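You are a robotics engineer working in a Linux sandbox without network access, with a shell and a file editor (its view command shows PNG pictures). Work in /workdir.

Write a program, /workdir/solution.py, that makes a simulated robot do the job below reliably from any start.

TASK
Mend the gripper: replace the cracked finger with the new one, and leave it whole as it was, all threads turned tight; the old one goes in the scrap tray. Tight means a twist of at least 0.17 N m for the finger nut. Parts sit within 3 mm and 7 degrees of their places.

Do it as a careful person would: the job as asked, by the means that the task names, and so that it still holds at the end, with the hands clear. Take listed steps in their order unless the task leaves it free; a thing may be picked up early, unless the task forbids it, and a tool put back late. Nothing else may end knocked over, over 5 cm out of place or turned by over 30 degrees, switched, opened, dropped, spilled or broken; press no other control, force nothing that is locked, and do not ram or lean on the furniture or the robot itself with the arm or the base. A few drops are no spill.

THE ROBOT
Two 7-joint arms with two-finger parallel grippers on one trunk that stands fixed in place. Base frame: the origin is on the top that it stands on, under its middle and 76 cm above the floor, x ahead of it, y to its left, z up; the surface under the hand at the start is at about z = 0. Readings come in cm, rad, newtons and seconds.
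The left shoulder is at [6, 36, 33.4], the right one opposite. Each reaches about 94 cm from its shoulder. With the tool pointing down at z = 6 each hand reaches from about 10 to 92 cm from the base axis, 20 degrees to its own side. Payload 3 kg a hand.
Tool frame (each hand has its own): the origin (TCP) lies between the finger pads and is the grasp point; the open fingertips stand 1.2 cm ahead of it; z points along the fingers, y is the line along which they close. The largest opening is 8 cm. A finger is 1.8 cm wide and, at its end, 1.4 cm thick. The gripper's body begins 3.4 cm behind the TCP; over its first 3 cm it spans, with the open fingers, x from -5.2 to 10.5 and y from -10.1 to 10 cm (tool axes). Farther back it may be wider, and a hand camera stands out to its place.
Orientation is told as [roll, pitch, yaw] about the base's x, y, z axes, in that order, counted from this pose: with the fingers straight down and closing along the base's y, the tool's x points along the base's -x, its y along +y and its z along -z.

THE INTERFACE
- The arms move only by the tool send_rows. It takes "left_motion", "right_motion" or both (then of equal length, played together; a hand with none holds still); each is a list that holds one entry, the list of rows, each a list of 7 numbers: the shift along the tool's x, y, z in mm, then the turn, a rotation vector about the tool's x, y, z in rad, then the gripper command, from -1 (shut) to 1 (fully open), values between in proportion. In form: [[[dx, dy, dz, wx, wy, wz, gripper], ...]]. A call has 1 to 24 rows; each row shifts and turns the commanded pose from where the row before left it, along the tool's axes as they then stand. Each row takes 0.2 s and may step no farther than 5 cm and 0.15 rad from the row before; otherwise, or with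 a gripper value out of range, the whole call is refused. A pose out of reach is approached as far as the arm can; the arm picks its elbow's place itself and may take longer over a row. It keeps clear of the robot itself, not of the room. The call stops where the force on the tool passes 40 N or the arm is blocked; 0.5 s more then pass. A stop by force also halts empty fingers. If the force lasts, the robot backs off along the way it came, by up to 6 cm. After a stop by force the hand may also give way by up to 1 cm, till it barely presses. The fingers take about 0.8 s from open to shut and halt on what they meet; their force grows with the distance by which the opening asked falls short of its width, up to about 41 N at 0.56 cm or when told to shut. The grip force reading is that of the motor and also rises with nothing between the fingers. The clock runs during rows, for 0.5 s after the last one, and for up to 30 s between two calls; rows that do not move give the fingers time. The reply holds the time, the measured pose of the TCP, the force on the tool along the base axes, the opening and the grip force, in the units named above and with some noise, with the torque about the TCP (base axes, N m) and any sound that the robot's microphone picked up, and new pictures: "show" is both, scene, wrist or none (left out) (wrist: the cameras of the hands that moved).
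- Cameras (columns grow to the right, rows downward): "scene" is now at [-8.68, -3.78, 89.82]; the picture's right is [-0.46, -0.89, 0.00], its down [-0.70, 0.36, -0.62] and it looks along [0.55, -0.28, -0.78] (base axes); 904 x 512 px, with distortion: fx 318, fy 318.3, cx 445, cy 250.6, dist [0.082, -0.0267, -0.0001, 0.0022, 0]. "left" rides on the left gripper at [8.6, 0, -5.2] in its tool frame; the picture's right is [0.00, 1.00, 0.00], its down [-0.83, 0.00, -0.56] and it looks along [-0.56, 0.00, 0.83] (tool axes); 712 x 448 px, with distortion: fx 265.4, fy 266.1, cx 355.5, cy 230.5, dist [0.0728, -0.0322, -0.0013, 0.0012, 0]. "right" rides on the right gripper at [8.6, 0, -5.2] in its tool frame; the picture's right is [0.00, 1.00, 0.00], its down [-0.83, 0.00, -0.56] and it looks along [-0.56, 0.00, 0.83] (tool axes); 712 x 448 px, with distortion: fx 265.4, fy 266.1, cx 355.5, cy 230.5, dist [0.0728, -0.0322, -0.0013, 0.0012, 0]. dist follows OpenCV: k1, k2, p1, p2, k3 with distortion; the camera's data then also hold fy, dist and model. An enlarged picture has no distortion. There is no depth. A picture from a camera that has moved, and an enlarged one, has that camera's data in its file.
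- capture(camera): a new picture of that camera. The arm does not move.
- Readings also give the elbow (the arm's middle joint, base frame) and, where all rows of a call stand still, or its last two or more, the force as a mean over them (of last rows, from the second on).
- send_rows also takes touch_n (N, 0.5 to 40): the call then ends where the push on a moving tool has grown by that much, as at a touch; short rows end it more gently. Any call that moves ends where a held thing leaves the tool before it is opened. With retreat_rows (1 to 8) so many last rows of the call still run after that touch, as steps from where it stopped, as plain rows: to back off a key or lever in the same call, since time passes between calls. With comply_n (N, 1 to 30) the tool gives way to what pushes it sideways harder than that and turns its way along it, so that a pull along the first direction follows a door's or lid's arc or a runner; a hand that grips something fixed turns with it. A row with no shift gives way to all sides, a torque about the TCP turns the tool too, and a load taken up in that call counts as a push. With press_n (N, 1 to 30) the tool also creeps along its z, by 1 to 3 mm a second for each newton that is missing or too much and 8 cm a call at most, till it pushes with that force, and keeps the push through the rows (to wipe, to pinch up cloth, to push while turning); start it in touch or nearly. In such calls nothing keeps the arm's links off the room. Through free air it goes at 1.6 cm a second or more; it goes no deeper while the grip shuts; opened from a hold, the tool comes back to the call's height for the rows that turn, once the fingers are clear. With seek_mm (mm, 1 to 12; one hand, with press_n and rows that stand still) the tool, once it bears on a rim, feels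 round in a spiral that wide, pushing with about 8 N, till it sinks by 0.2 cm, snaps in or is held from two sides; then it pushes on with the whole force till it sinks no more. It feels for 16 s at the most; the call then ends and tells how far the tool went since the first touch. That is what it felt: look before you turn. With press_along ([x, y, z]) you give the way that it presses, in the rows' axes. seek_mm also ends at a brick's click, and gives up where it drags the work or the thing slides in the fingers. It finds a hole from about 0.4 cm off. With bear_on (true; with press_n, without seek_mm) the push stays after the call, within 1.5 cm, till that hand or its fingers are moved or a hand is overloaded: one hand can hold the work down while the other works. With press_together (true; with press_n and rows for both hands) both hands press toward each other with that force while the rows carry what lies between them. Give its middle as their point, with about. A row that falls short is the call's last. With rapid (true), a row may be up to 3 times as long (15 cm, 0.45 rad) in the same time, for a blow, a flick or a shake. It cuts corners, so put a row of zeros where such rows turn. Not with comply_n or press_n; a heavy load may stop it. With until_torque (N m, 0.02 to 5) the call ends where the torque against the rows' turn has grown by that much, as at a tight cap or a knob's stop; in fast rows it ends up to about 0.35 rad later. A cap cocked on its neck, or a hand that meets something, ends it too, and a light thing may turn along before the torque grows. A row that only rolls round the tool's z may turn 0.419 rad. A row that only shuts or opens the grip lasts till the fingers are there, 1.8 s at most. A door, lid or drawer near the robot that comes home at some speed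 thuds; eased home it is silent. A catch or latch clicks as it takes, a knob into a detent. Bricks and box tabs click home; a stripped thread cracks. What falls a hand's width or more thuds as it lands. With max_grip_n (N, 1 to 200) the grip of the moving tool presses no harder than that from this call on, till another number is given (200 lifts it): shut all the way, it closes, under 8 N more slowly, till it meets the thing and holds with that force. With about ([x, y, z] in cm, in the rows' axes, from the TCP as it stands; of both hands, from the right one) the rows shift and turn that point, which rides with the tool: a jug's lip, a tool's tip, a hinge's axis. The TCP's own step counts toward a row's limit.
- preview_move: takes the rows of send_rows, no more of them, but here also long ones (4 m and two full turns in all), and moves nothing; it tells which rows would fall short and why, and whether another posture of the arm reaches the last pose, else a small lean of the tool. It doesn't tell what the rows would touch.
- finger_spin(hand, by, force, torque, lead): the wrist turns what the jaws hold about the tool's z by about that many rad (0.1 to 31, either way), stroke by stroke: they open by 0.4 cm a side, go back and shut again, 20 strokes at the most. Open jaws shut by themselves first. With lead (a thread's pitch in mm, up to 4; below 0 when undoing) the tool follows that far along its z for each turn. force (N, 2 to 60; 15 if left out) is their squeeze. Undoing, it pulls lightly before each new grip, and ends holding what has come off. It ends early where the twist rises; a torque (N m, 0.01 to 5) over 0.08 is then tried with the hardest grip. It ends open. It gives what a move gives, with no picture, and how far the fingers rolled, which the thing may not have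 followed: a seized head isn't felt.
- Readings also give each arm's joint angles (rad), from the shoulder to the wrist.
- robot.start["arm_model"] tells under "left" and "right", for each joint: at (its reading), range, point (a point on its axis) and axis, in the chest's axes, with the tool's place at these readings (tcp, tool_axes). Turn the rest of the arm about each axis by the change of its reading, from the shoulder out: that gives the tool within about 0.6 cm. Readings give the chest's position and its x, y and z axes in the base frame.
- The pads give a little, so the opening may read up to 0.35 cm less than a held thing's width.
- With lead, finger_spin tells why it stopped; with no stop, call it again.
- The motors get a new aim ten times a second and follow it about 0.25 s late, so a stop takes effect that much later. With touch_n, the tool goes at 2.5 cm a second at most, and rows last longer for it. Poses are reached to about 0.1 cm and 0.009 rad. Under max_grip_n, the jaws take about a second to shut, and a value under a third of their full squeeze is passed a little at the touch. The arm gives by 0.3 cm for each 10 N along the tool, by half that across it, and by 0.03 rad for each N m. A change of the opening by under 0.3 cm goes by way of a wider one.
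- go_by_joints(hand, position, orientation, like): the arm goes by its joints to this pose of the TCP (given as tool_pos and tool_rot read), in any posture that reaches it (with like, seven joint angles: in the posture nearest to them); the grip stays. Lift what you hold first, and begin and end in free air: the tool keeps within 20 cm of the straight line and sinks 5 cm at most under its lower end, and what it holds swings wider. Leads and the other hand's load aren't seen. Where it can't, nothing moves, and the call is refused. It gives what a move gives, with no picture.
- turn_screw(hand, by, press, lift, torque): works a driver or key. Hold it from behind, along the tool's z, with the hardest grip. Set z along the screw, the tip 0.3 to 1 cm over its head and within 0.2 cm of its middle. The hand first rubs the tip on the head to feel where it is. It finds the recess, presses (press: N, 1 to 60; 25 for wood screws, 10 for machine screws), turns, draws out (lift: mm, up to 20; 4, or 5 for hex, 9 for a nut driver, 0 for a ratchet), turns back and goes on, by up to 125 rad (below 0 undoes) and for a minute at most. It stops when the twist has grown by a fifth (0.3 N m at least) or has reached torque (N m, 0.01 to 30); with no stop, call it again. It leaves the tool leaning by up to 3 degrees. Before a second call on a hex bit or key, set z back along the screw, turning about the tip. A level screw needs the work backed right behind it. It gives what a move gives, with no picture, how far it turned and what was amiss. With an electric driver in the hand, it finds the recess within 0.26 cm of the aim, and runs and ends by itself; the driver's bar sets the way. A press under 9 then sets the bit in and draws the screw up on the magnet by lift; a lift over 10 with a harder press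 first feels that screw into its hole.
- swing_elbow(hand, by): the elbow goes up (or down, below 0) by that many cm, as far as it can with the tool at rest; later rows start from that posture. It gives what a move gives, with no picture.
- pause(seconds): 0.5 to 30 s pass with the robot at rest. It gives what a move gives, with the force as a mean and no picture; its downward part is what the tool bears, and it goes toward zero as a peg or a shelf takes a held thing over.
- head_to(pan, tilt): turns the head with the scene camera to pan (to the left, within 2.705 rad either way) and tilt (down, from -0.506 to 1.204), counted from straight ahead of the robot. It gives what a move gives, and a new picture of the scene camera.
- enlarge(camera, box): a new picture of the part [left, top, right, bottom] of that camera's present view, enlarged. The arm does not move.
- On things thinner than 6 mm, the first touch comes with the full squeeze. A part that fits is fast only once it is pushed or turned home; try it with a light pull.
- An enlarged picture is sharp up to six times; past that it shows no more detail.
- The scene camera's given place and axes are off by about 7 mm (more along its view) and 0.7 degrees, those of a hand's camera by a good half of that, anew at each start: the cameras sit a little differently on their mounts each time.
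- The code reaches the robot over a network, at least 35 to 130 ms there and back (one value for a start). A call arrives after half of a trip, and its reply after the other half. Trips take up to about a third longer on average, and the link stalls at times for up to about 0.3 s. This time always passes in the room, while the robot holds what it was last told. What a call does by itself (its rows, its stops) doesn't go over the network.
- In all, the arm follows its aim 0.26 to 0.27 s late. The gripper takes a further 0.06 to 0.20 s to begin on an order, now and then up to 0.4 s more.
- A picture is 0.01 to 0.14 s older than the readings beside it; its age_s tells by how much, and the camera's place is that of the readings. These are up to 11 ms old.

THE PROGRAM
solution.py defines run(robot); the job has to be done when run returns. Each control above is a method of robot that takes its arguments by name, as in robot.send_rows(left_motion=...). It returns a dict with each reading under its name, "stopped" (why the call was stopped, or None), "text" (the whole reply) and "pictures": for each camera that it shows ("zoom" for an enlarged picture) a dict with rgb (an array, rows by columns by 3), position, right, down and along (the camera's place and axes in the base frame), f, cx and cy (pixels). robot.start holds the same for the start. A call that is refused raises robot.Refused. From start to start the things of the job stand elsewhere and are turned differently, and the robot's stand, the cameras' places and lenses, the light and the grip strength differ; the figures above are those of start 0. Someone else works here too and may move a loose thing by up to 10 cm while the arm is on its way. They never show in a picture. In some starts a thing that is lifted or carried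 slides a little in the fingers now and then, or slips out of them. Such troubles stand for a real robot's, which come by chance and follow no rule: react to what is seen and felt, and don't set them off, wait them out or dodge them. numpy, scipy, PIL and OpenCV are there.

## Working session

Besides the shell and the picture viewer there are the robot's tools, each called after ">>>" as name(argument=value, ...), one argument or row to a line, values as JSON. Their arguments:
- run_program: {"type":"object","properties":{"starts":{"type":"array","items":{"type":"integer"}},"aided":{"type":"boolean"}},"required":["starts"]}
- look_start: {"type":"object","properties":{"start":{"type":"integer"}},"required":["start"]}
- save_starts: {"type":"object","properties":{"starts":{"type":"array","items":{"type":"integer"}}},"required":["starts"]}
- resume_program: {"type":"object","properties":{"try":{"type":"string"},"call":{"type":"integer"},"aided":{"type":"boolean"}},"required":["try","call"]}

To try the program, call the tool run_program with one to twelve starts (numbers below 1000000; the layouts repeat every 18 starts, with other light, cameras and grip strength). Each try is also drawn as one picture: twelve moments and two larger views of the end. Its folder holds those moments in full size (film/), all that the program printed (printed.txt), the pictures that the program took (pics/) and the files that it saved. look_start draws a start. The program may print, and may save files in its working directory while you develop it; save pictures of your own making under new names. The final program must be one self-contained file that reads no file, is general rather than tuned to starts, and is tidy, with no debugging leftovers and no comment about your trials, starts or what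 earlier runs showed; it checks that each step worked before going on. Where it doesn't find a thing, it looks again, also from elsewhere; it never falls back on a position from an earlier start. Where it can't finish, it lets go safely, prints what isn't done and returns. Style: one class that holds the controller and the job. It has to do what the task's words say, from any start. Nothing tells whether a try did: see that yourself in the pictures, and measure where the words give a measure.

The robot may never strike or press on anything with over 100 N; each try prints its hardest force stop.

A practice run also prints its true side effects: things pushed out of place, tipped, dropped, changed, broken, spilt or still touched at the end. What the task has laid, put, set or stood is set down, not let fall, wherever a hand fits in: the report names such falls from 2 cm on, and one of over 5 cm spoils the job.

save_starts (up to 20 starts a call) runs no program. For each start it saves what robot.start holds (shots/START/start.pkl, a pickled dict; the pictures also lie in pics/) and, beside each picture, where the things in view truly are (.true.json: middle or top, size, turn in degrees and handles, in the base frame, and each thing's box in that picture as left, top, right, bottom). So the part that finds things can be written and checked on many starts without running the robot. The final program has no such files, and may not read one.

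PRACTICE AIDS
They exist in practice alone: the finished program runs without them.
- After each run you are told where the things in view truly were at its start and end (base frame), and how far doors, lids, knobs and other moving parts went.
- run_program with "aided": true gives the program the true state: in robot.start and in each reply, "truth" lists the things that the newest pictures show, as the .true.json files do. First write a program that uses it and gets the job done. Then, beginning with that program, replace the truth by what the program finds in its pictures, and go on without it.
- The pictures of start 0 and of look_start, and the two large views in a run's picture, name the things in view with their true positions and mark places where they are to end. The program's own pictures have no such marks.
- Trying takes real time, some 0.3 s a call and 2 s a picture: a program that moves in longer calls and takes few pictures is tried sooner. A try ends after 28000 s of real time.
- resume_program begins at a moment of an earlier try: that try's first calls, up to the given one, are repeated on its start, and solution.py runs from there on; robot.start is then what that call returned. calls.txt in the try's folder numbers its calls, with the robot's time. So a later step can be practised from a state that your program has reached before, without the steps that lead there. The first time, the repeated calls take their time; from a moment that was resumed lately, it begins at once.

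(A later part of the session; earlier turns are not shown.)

View /workdir/pics/m.png

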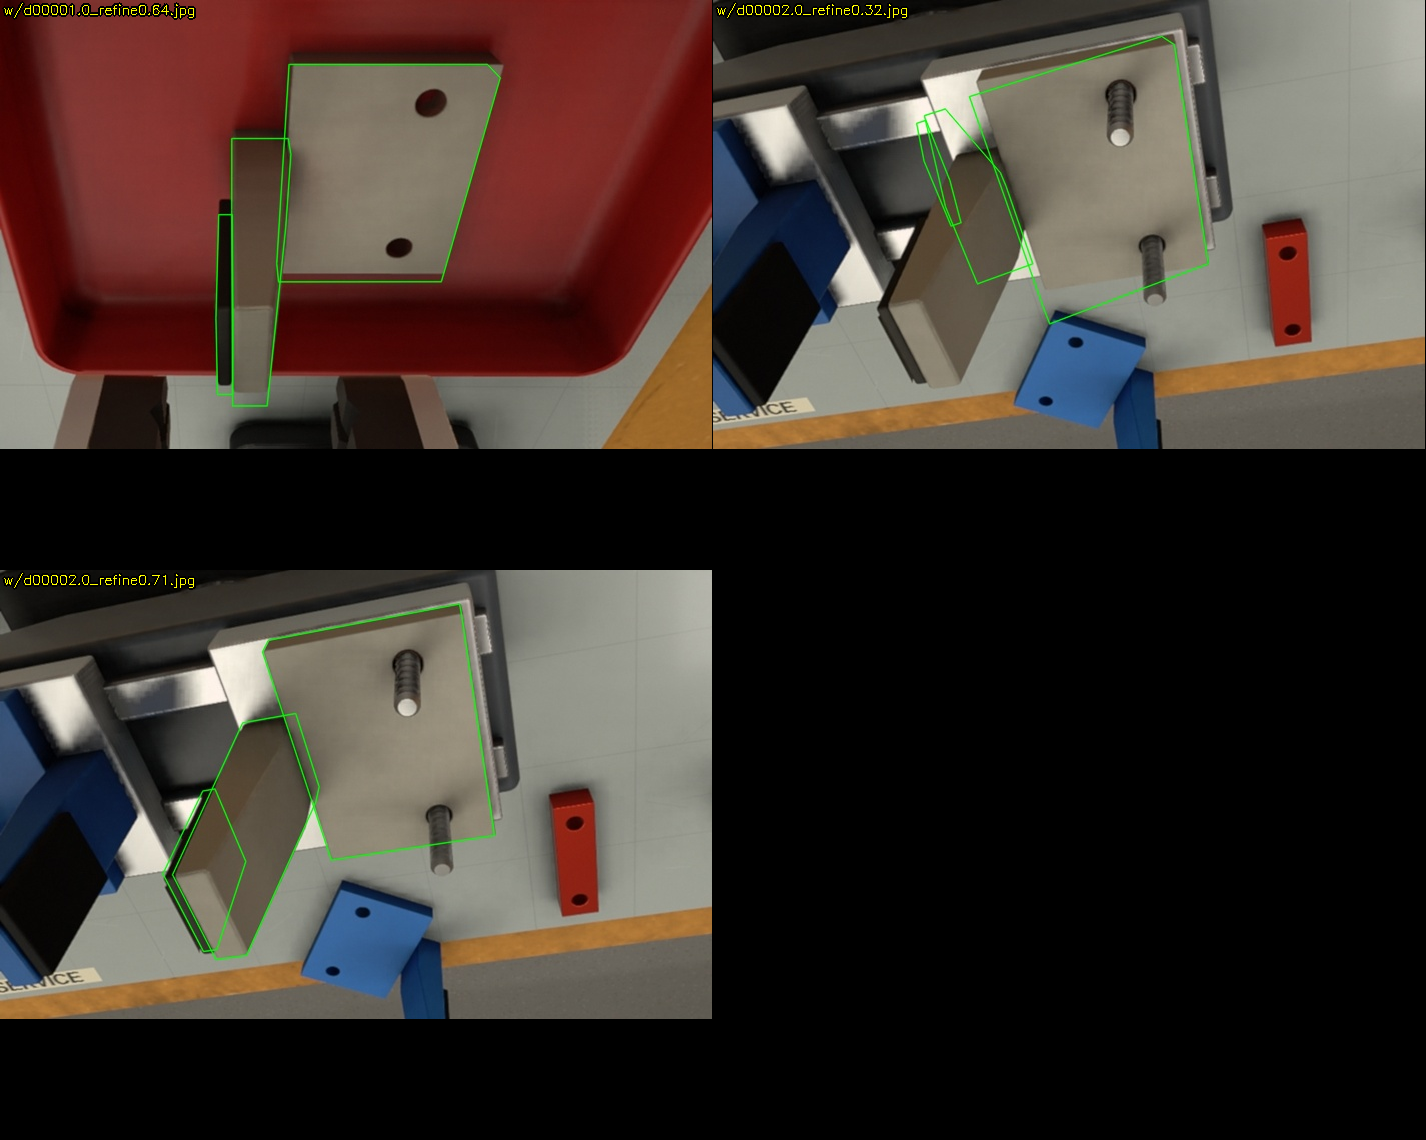

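```bash
cd /workdir && sed -n 1,480p dev/sol.py
```

```text
"""Replaces the cracked finger of a parallel gripper that stands on a service board.

The right hand does the job and its camera does the looking. Every part is a few convex solids with a
colour: they are matched to pictures to find the part, and they are the obstacles that moves are planned
round. Lengths are in cm, angles in rad, and poses are 4 x 4 matrices in the base frame.
"""
from itertools import product
from types import SimpleNamespace as Record

import cv2
import numpy as np
from numpy.linalg import inv, norm
from scipy.ndimage import gaussian_filter1d
from scipy.optimize import least_squares
from scipy.spatial import ConvexHull
from scipy.spatial.transform import Rotation
LOG = open("log.txt", "w")  #D
import warnings; warnings.filterwarnings("ignore", "Gimbal")  #D
np.set_printoptions(precision=3, suppress=True, linewidth=200)  #D


# ---------------------------------------------------------------- geometry

def frame(at=(0, 0, 0), yaw=0.0, pitch=0.0, roll=0.0):
    pose = np.eye(4)
    pose[:3, :3], pose[:3, 3] = Rotation.from_euler("ZYX", [yaw, pitch, roll]).as_matrix(), at
    return pose


def nudge(shift, turn):
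    pose = np.eye(4)
    pose[:3, :3], pose[:3, 3] = cv2.Rodrigues(np.array(turn, float))[0], shift
    return pose


def turn_of(pose):
    return Rotation.from_matrix(pose[:3, :3]).as_rotvec()


def yaw_of(pose):
    return np.arctan2(pose[1, 0], pose[0, 0])


def apply(pose, points):
    return np.asarray(points, float) @ pose[:3, :3].T + pose[:3, 3]


def shifted(pose, shift):
    pose = pose.copy()
    pose[:3, 3] += shift
    return pose


def raised(pose, height):
    return shifted(pose, (0, 0, height))


def adjusted(pose, pivot, x):
    """The pose shifted by x[:3] and turned by x[3:6] about a pivot, both along the axes of that pivot."""
    return pivot @ nudge(x[:3], x[3:6]) @ inv(pivot) @ pose


def box(x0, x1, y0, y1, z0, z1):
    return np.array([[x, y, z] for x in (x0, x1) for y in (y0, y1) for z in (z0, z1)], float)


def lathe(*rings, sides=24):
    angles = np.arange(sides) * 2 * np.pi / sides
    return np.vstack([np.c_[r * np.cos(angles), r * np.sin(angles), np.full(sides, z)] for r, z in rings])


def placed(pose, solids):
    return [(apply(pose, corners), colour) for corners, colour in solids]


def corners_of(solids):
    return np.vstack([corners for corners, _ in solids])


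def size_of(kind):
    return norm(corners_of(kind.solids) - kind.middle, axis=1).max()


def crossing(eyes, rays):
    """The point nearest to some lines, and how far it is from the farthest of them."""
    across = [np.eye(3) - np.outer(ray, ray) / (ray @ ray) for ray in rays]
    point = np.linalg.solve(sum(across) + 1e-9 * np.eye(3), sum(a @ eye for a, eye in zip(across, eyes)))
    return point, max(norm(a @ (point - eye)) for a, eye in zip(across, eyes))


def planes_of(corners):
    return np.unique(ConvexHull(corners).equations.round(5), axis=0)


def skin(corners, gap):
    """Points about gap apart on the surface of the box round the corners."""
    low, high = corners.min(0), corners.max(0)
    axes = [np.linspace(a, b, int(np.ceil((b - a) / gap)) + 1) for a, b in zip(low, high)]
    points = np.stack(np.meshgrid(*axes), -1).reshape(-1, 3)
    return points[((points == low) | (points == high)).any(1)]


def first(items):
    return items[0]


def ramp(x, low, high):
    return np.clip((x - low) / (high - low), 0, 1)


# ---------------------------------------------------------------- the hand and the parts

FINGERS_DOWN = np.diag([-1.0, 1.0, -1.0, 1.0])
PAD = box(-0.9, 0.9, 0, 1.4, -0.9, 1.27)
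KNUCKLE = box(-1.05, 1.05, 0.4, 2.6, -3.4, -1.4)
HAND_BODY = np.vstack([skin(box(-2.5, 2.5, -10.2, 10.2, -10, -3.4), 1.0),
                       skin(box(-5.4, -2.5, -2.5, 2.5, -10, -4.6), 1.0),
                       skin(box(2.5, 10.6, -2.5, 2.5, -10, -4.4), 1.0),
                       lathe((5, -11), (7.5, -12.5), (10, -13), (10, -15), (9, -18), (9, -22), sides=40)])


def grasps(at, yaws, leans, backs, width, opening, cost=0.0):
    """Tool poses in a part's frame: the jaws shut on the origin of the pose at, which lies back ahead of the TCP."""
    return [Record(pose=at @ frame(yaw=yaw, pitch=lean) @ FINGERS_DOWN @ frame((0, 0, -back)), width=width,
                   opening=opening, cost=cost + 0.5 * abs(lean) + 0.4 * k)
            for yaw in yaws for lean in leans for k, back in enumerate(backs)]


def either_way(*angles):
    return [sign * angle for angle in angles for sign in (1, -1)]


def finger(colour, pad_colour):
    """Origin under the plate, between its holes; x points away from the blade."""
    blade = np.array([[x, y, z] for x, z in ((-4.8, 0), (-3.3, 0), (-3.3, 0.8), (-4.8, 6.4), (-4.12, 6.4))
                      for y in (-1.19, 1.19)])
    leans = [0, *either_way(0.3, 0.6, 0.9, 1.15)]
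    return Record(
        colour=colour, middle=(-1.8, 0, 2.2), force=40, turns=[np.eye(4)], marks=[(-2.2, y, 0.8) for y in (-2.3, 2.3)],
        solids=[(box(-3.4, 1.47, -3.28, 3.28, 0, 0.8), colour), (blade, colour),
                (box(-5.1, -4.8, -1.1, 1.1, 3.2, 6.2), pad_colour)],
        rests=[(0, 0, -1), (-1, 0, -0.094), (0, 0.937, 0.35), (0, -0.937, 0.35), (0.708, 0, 0.706)],
        grasps=grasps(frame((-4.45, 0, 5.2)), (0, np.pi), leans, (0.5, 1.1), 2.38, 3.8)
        + grasps(frame((-4.48, 0, 5.0), pitch=-0.033), either_way(np.pi / 2), leans, [0.5], 1.2, 2.8, cost=0.8)
        + grasps(frame((-4.3, 0, 3.6), pitch=-1.8), (0, np.pi), leans[:5], [0.4], 2.38, 3.8, cost=1.5))


OLD_FINGER, NEW_FINGER = finger("beige", "beige"), finger("blue", None)
BAR = Record(
    colour="red", middle=(0, 0, 0.6), force=30, marks=[(0, 0, 1.2)],
    solids=[(box(-0.87, 0.87, -3.28, 3.28, 0, 1.2), "red")],
    turns=[frame((0, 0, 0.6), yaw, pitch) @ frame((0, 0, -0.6)) for yaw in (0, np.pi) for pitch in (0, np.pi)],
    rests=[(0, 0, -1), (1, 0, 0), (0, 1, 0)],
    grasps=grasps(frame((0, 0, 0.6)), [0], either_way(0.2, 0.5, 0.8, 1.05), (1.05, 1.3), 6.56, 8))
NUT = Record(
    colour="brass", middle=(0, 0, 1.8), force=25, marks=[(0, 0, 3.2)],
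    solids=[(lathe((0.8, 0), (0.8, 1.9)), "brass"), (lathe((1.17, 1.9), (1.17, 2.98), (1.05, 3.2)), "brass")],
    turns=[frame(yaw=k * np.pi / 8) for k in range(16)],
    rests=[(0, 0, -1), (0.98, 0, -0.19), (1, 0, 0), (0, 0, 1)],
    grasps=grasps(frame((0, 0, 2.55)), [0], [0, *either_way(0.3, 0.55, 0.8, 1.05, 1.5, 2.3, 2.7)], (0.45, 0.8), 2.3, 3.6))
TRAY_FLOOR = 0.45
TRAY = Record(
    colour="red", middle=(0, 0, 1.5), turns=[np.eye(4), frame(yaw=np.pi)], rests=[(0, 0, -1)],
    solids=[(box(-5.3, 5.3, -7.8, 7.8, 0, TRAY_FLOOR), "red")] + [
        (apply(frame(yaw=k * np.pi / 2), [(out - inner, side * (along - 0.6), z) for inner in (0, 0.4) for side in (1, -1)
                                          for out, along, z in ((x - 0.7, y - 0.7, 0), (x, y, 3))]), "red")
        for k, (x, y) in enumerate(((6, 8.5), (8.5, 6)) * 2)])

# The gripper's frame lies on top of its carriages, with x toward the cracked finger.
GRIPPER_HEIGHT, BOARD_THICKNESS = 8.8, 0.9
HOUSING = [(box(-9.5, 9.5, -3.7, 3.7, -GRIPPER_HEIGHT, -0.1), None),
           (box(-7.8, 7.8, -5.1, 5.1, -GRIPPER_HEIGHT, -7.6), None)]
STUD_X, STUD_Y, STUD_TOP = 6.8, 2.3, 3.2
BAR_SEAT, NUT_SEAT = 0.8, 2.0
THREAD_LENGTH, THREAD_PITCH = 0.7, 0.1
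TIGHT = 0.17
TIGHTENING_GRIP = 32  # N; the pads slip at about twice that twist, which spares the thread
NUT_OPENING = 3.1


class GripperRepair:
    def __init__(self, robot):
        self.robot = robot
        self.now = robot.start
        self.aim = self.tool()
        self.opening = self.jaw_order = 8
        self.arm = self.now["arm_model"]["right"]
        self.chest = np.eye(4)
        self.chest[:3, :3], self.chest[:3, 3] = np.transpose(self.now["chest axes"]), self.now["chest position"]
        self.shoulder = apply(self.chest, self.arm["point"][0])
        self.lens = self.now["pictures"]["right"]
        self.mount = inv(self.aim) @ self.camera_pose(self.lens)
        self.mount_error = np.eye(4)
        self.white, self.board_warmth = None, 0.0
        self.gripper = self.board = self.held = None
        self.keep_out = []
        self.rearward = []  # the yaw at which the jaws hide nothing of the board from the camera, once it is known

        def part(name, kind, seat, state="mounted"):
            return Record(name=name, kind=kind, seat=seat, state=state, pose=None, hold=None, grasp=None, width=None)

        near, far = frame((STUD_X, 0, 0)), frame((-STUD_X, 0, 0), np.pi)
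        self.old = part("cracked finger", OLD_FINGER, near)
        self.new = part("new finger", NEW_FINGER, near, "lost")
        self.bar = part("clamp bar", BAR, raised(near, BAR_SEAT))
        self.nuts, self.far_nuts = ([part("finger nut", NUT, side @ frame((0, y, NUT_SEAT))) for y in (-STUD_Y, STUD_Y)]
                                    for side in (near, far))
        self.tray = part("scrap tray", TRAY, None, "lost")
        self.parts = [self.old, self.new, self.bar, *self.nuts, *self.far_nuts, self.tray,
                      part("sound finger", NEW_FINGER, far), part("clamp bar", BAR, raised(far, BAR_SEAT))]
        self.truth = {}  #D

    def log(self, *words):  #D
        print(f"{self.now['t']:7.1f}", *words, file=LOG, flush=True)  #D
    def pp(self, pose):  #D
        return np.r_[pose[:3, 3], np.degrees(Rotation.from_matrix(pose[:3, :3]).as_euler("ZYX"))].round(2)  #D
    def note_truth(self, reply):  #D
        now = {}  #D
        for x in reply.get("truth", []):  #D
            if "centre" in x and x["name"] in ("finger nut", "clamp bar", "cracked finger", "new finger", "gripper", "scrap tray", "gripper leaflet"):  #D
                now.setdefault(x["name"], []).append((*x["centre"], x["yaw"], x["tilt"]))  #D
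        for name, items in now.items():  #D
            old = self.truth.setdefault(name, [])  #D
            for it in items:  #D
                if not any(norm(np.subtract(it[:3], o[:3])) < 0.35 and abs(it[4] - o[4]) < 3 for o in old):  #D
                    self.log("      TRUE", name, it); old.append(it)  #D
    def draw(self, view, solids, tag):  #D
        im = np.ascontiguousarray(view.rgb.astype(np.uint8)[:, :, ::-1])  #D
        for corners, colour in solids:  #D
            cv2.polylines(im, [cv2.convexHull((self.project(view, corners) * 16).astype(np.int32))], True, (0, 255, 0), 1, cv2.LINE_AA, 4)  #D
        cv2.imwrite(f"d{self.now['t']:07.1f}_{tag}.jpg", im)  #D
    # ------------------------------------------------------------ moving

    def tool(self, hand="right"):
        roll, pitch, yaw = self.now[hand + "_tool_rot"]
        return frame(self.now[hand + "_tool_pos"], yaw, pitch, roll) @ FINGERS_DOWN

    def azimuth(self, at):
        return np.arctan2(at[1] - self.shoulder[1], at[0] - self.shoulder[0])

    def yaw_range(self, at):
        """The least and the greatest yaw that the wrist allows over a point, with some room to spare."""
        low, high = self.arm["range"][6]
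        return self.azimuth(at) - high + 0.45, self.azimuth(at) - low - 0.35

    def angles(self, pose):
        """Yaw, pitch and roll of a tool pose, the yaw counted the way the wrist can turn."""
        yaw, pitch, roll = Rotation.from_matrix((pose @ FINGERS_DOWN)[:3, :3]).as_euler("ZYX")
        middle = np.mean(self.yaw_range(pose[:3, 3]))
        return np.array([middle + (yaw - middle + np.pi) % (2 * np.pi) - np.pi, pitch, roll])

    def posture(self, pose):
        """Joint angles that reach a pose with the elbow on top, and how far they stay from their limits."""
        azimuth = self.azimuth(pose[:3, 3])
        joints = np.array([azimuth, 0.3, 0, 2.0, 0, 0.9, azimuth - self.angles(pose)[0]])
        home = np.eye(4)
        home[:3, :3], home[:3, 3] = np.transpose(self.arm["tool_axes"]), self.arm["tcp"]
        for _ in range(25):
            chain, lines = self.chest, []
            for point, axis, angle in zip(self.arm["point"], np.array(self.arm["axis"]), joints - self.arm["at"]):
                lines.append((apply(chain, point), chain[:3, :3] @ axis))
                chain = chain @ nudge(point, axis * angle) @ nudge(np.negative(point), (0, 0, 0))
            tool = chain @ home
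            error = np.r_[(pose[:3, 3] - tool[:3, 3]) / 30, turn_of(pose @ inv(tool))]
            if norm(error) < 0.003:
                low, high = np.transpose(self.arm["range"])
                return joints, min((joints - low).min(), (high - joints).min(), joints[3] - 0.55)
            points, axes = np.transpose(lines, (1, 0, 2))
            jacobian = np.c_[np.cross(axes, tool[:3, 3] - points) / 30, axes].T
            jacobian[:, 2] = 0
            joints += np.clip(np.linalg.lstsq(jacobian, error, rcond=None)[0], -0.4, 0.4)
        return joints, -1.0

    def path(self, start, goal, step, turn):
        angles = self.angles(start)
        shift, change = goal[:3, 3] - start[:3, 3], self.angles(goal) - angles
        count = int(max(1, np.ceil(norm(shift) / step), np.ceil(abs(change).sum() / turn)))
        return [frame(start[:3, 3] + shift * k / count, *(angles + change * k / count)) @ FINGERS_DOWN
                for k in range(1, count + 1)]

    def send(self, steps, **options):
        """Plays steps (shift, turn) given in the tool's axes. False if a touch or twist that was asked for ended them."""
        for k in range(0, len(steps), 24):
            rows = [[*map(float, np.r_[shift * 10, turn].round(3)), round(self.jaw_order / 4 - 1, 3)]
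                    for shift, turn in steps[k:k + 24]]
            self.now = self.robot.send_rows(right_motion=[rows], **options)
            self.note_truth(self.now)  #D
            extra = [l for l in self.now["text"].split("\n") if not l.startswith(("t:", "left", "right_", "chest", "head", "right joints", "stopped"))]  #D
            if extra or self.now["stopped"]: self.log("   ..", (self.now["stopped"] or "")[:110], extra, self.now["right_ft_force"])  #D
            for shift, turn in steps[k:k + 24]:
                self.aim = self.aim @ nudge(shift, turn)
            stopped = self.now["stopped"] or ""
            short = "out of reach" in self.now["text"] or norm(self.tool()[:3, 3] - self.aim[:3, 3]) > 1.5
            if stopped or short:
                self.aim = self.tool()
            if self.held and ("left the tool" in stopped or self.now["right_grip_width"] < 0.6 * self.held.width):
                part, self.held = self.held, None
                part.state, part.pose = "lost", self.tool() @ part.hold
                raise RuntimeError(f"the {part.name} slipped out of the hand")
            if stopped and ("touch_n" in options or "until_torque" in options):
                return False
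            if stopped or short:
                raise RuntimeError("the arm did not get to its goal")
        return True

    def move(self, *goals, step=4.0, still=0, **options):
        """Goes through the poses in straight lines."""
        steps, aim, rest = [], self.aim, (np.zeros(3), np.zeros(3))
        for goal in goals:
            if np.allclose(goal, aim, atol=0.004):
                continue
            steps += [rest] * bool(steps)
            for pose in self.path(aim, goal, step, 0.14):
                change = inv(aim) @ pose
                steps.append((change[:3, 3].round(2), turn_of(change).round(3)))
                aim = aim @ nudge(*steps[-1])
        return self.send(steps + [rest] * still or [rest], **options)

    def roll(self, angle, advance=0.0, **options):
        """Turns about the tool's z (clockwise from above for angles over 0) and advances along it."""
        shares = np.linspace(0, 1, int(abs(angle) / 0.41) + 2)
        shifts, turns = np.diff((shares * advance).round(2)), np.diff((shares * angle).round(3))
        return self.send([(np.array([0, 0, s]), np.array([0, 0, t])) for s, t in zip(shifts, turns)], **options)

    def open_jaws(self, width):
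        self.opening = self.jaw_order = width
        self.move(still=1)

    def shut_jaws(self, force):
        self.jaw_order = 0
        self.move(max_grip_n=force)
        self.opening = self.now["right_grip_width"]
        return self.opening

    def go_by_joints(self, pose):
        yaw, pitch, roll = self.angles(pose)
        self.now = self.robot.go_by_joints(hand="right", position=pose[:3, 3].tolist(),
                                           orientation=[float(roll), float(pitch), float(yaw)],
                                           like=self.posture(pose)[0].tolist())
        self.aim = self.tool()

    def route(self, goal, inward):
        """Corners of the lowest clear way to a pose, its middle drawn that far toward the shoulder, and poses on it."""
        walls, points, ends = self.walls(aloft=True), self.hand_points(), [self.aim, goal]
        if inward:
            middle = self.path(self.aim, goal, 1, 0.1)
            middle = middle[len(middle) // 2]
            azimuth = self.azimuth(middle[:3, 3])
            ends.insert(1, shifted(middle, (-inward * np.cos(azimuth), -inward * np.sin(azimuth), 0)))
        for height in np.arange(min(pose[2, 3] for pose in ends), 70, 0.5):
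            corners = [raised(pose, max(0, height - pose[2, 3])) for pose in ends]
            poses = corners[:1] + [pose for leg in zip(corners, corners[1:]) for pose in self.path(*leg, 1.5, 0.12)]
            if all(self.room(pose, points, walls) > 0.9 for pose in poses):
                return corners, poses
        raise RuntimeError("there is no clear way for the hand")

    def travel(self, goal, opening=None):
        """Goes up, across and down to a pose, no higher than it takes to clear everything."""
        if abs(self.now["right_joint angles"][2]) > (1.5 if self.held else 0.8):
            self.log("   POSTURE", self.now["right_joint angles"])  #D
            self.move(self.above(self.aim, 0, room=7))
            self.go_by_joints(self.aim)
        if opening:
            self.opening = self.jaw_order = opening
        for inward in (0, 8, 16):
            corners, poses = self.route(goal, inward)
            if all(self.posture(pose)[1] > 0 for pose in poses[3::4]):
                break
        if inward: self.log("   inward", inward)  #D
        self.move(*corners, goal, step=3 if self.held else 4, still=1)

    def approach(self, goal, point=(0, 0, 0), tolerance=0.05):
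        """Comes down to a pose in short steps that take out the arm's play at a point of the tool's frame."""
        bias = np.zeros(3)
        for k, height in enumerate((1.0, 0.6, 0.3, 0, 0, 0)):
            if not self.move(shifted(raised(goal, height), bias), step=0.5, still=1, touch_n=4):
                return False
            error = apply(raised(goal, height), point) - apply(self.tool(), point)
            if k >= 3 and norm(error[:2]) < tolerance:
                break
            bias += 0.7 * error
        self.log("   approach", k, error.round(2), "q3", self.now["right_joint angles"][2])  #D
        return True

    # ------------------------------------------------------------ keeping clear

    def level(self):
        """Height of the board's top."""
        return self.gripper[2, 3] - GRIPPER_HEIGHT

    def studs(self, side):
        """The stretch of the two studs of one side that no part covers."""
        found = []
        for y in (-STUD_Y, STUD_Y):
            on = [p.kind for p in self.parts if p.state == "mounted" and p.seat[0, 3] * side > 0 and p.seat[1, 3] * y > -1]
            if not any(kind is NUT for kind in on):
                low = (0, BAR_SEAT, NUT_SEAT)[len(on)]
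                stud = lathe((0.29, low), (0.29, STUD_TOP - 0.1), (0.21, STUD_TOP), sides=12)
                found.append((stud + (side * STUD_X, y, 0), "steel"))
        return found

    def solids(self, without=()):
        """Everything whose place is known, apart from what the hand holds."""
        if self.gripper is None:
            return []
        found = placed(self.gripper, HOUSING + self.studs(1))
        for part in self.parts:
            if part.state in ("mounted", "loose") and not any(part is other for other in without):
                found += placed(part.pose, part.kind.solids)
        return found

    def walls(self, without=(), aloft=False, sunk=0.0):
        """The obstacles as bounding planes, each drawn down to the table. Aloft, all low things count as one slab."""
        shapes = [corners for corners, _ in self.solids(without)] + self.keep_out
        if self.gripper is not None:
            shapes.append(box(-200, 200, -200, 200, -1, self.level() + (6.8 if aloft else 0)))
        shapes = [np.vstack([corners - (0, 0, sunk), corners * (1, 1, 0) - (0, 0, 20)]) for corners in shapes]
        return [(corners.min(0) - 2, corners.max(0) + 2, planes_of(corners)) for corners in shapes]

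    @staticmethod
    def jaws(opening):
        return [((shape + (0, opening / 2, 0)) * (1, side, 1), None) for shape in (PAD, KNUCKLE) for side in (1, -1)]

    def hand_points(self, opening=None):
        """Points on the hand and its load, each with the extra room it needs."""
        jaws = np.vstack([skin(corners, 0.5) for corners, _ in self.jaws(opening or self.opening)])
        if self.held and not opening:
            jaws = np.vstack([jaws] + [apply(self.held.hold, skin(c, 0.6)) for c, _ in self.held.kind.solids])
        return np.vstack([jaws, HAND_BODY]), np.r_[np.zeros(len(jaws)), np.full(len(HAND_BODY), 0.4)]

    @staticmethod
    def room(pose, points, walls):
        """How far the points stay from the walls, up to 2 cm."""
        places, least = apply(pose, points[0]), 2.0
        for low, high, planes in walls:
            near = ((places > low) & (places < high)).all(1)
            if near.any():
                least = min(least, ((places[near] @ planes[:, :3].T + planes[:, 3]).max(1) - points[1][near]).min())
        return least

    def above(self, pose, height, room=1.0, opening=None):
        """The pose raised by that height at least, and till the hand is that far over everything."""
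        walls, points = self.walls(aloft=True), self.hand_points(opening)
        while self.room(raised(pose, height - room + 1), points, walls) < 1:
            height += 0.5
        return raised(pose, height)

    def strain(self, pose, opening, walls):
        """What speaks against putting the hand at a pose from above: 0 for nothing, infinite where it cannot go."""
        lean = np.arccos(np.clip(-pose[2, 2], -1, 1))
        if lean > 1.2:
            return np.inf
        points = self.hand_points(opening)
        if self.room(pose, points, walls) < 0.08:
            return np.inf
        spare = min(self.posture(pose)[1], self.posture(raised(pose, 6))[1])
        if spare < 0.1:
            return np.inf
        body = self.room(pose, (HAND_BODY, np.zeros(len(HAND_BODY))), walls)
        return lean + 1.5 * max(0, 0.5 - spare) + 0.5 * max(0, 1.6 - body)

    # ------------------------------------------------------------ pictures

    @staticmethod
    def camera_pose(picture):
        pose = np.eye(4)
        left, _, right = np.linalg.svd(np.transpose([picture["right"], picture["down"], picture["along"]]))
        pose[:3, :3], pose[:3, 3] = left @ right, picture["position"]
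        return pose

    def picture(self, points=None, margin=10):
        """An enlarged picture of the points, or the hand camera's whole view."""
        self.move(still=2)
        size = np.array(self.lens["rgb"].shape[1::-1])
        low, high = np.zeros(2), size
        if points is not None:
            seen = apply(inv(self.tool() @ self.mount @ self.mount_error), points)
            rays = np.clip(seen[:, :2] / np.maximum(seen[:, 2:], 1), -1.3, 1.3)
            square, (k1, k2) = (rays ** 2).sum(1, keepdims=True), self.lens["dist"][:2]
            pixels = rays * (1 + k1 * square + k2 * square ** 2) * self.lens["f"] + (self.lens["cx"], self.lens["cy"])
```

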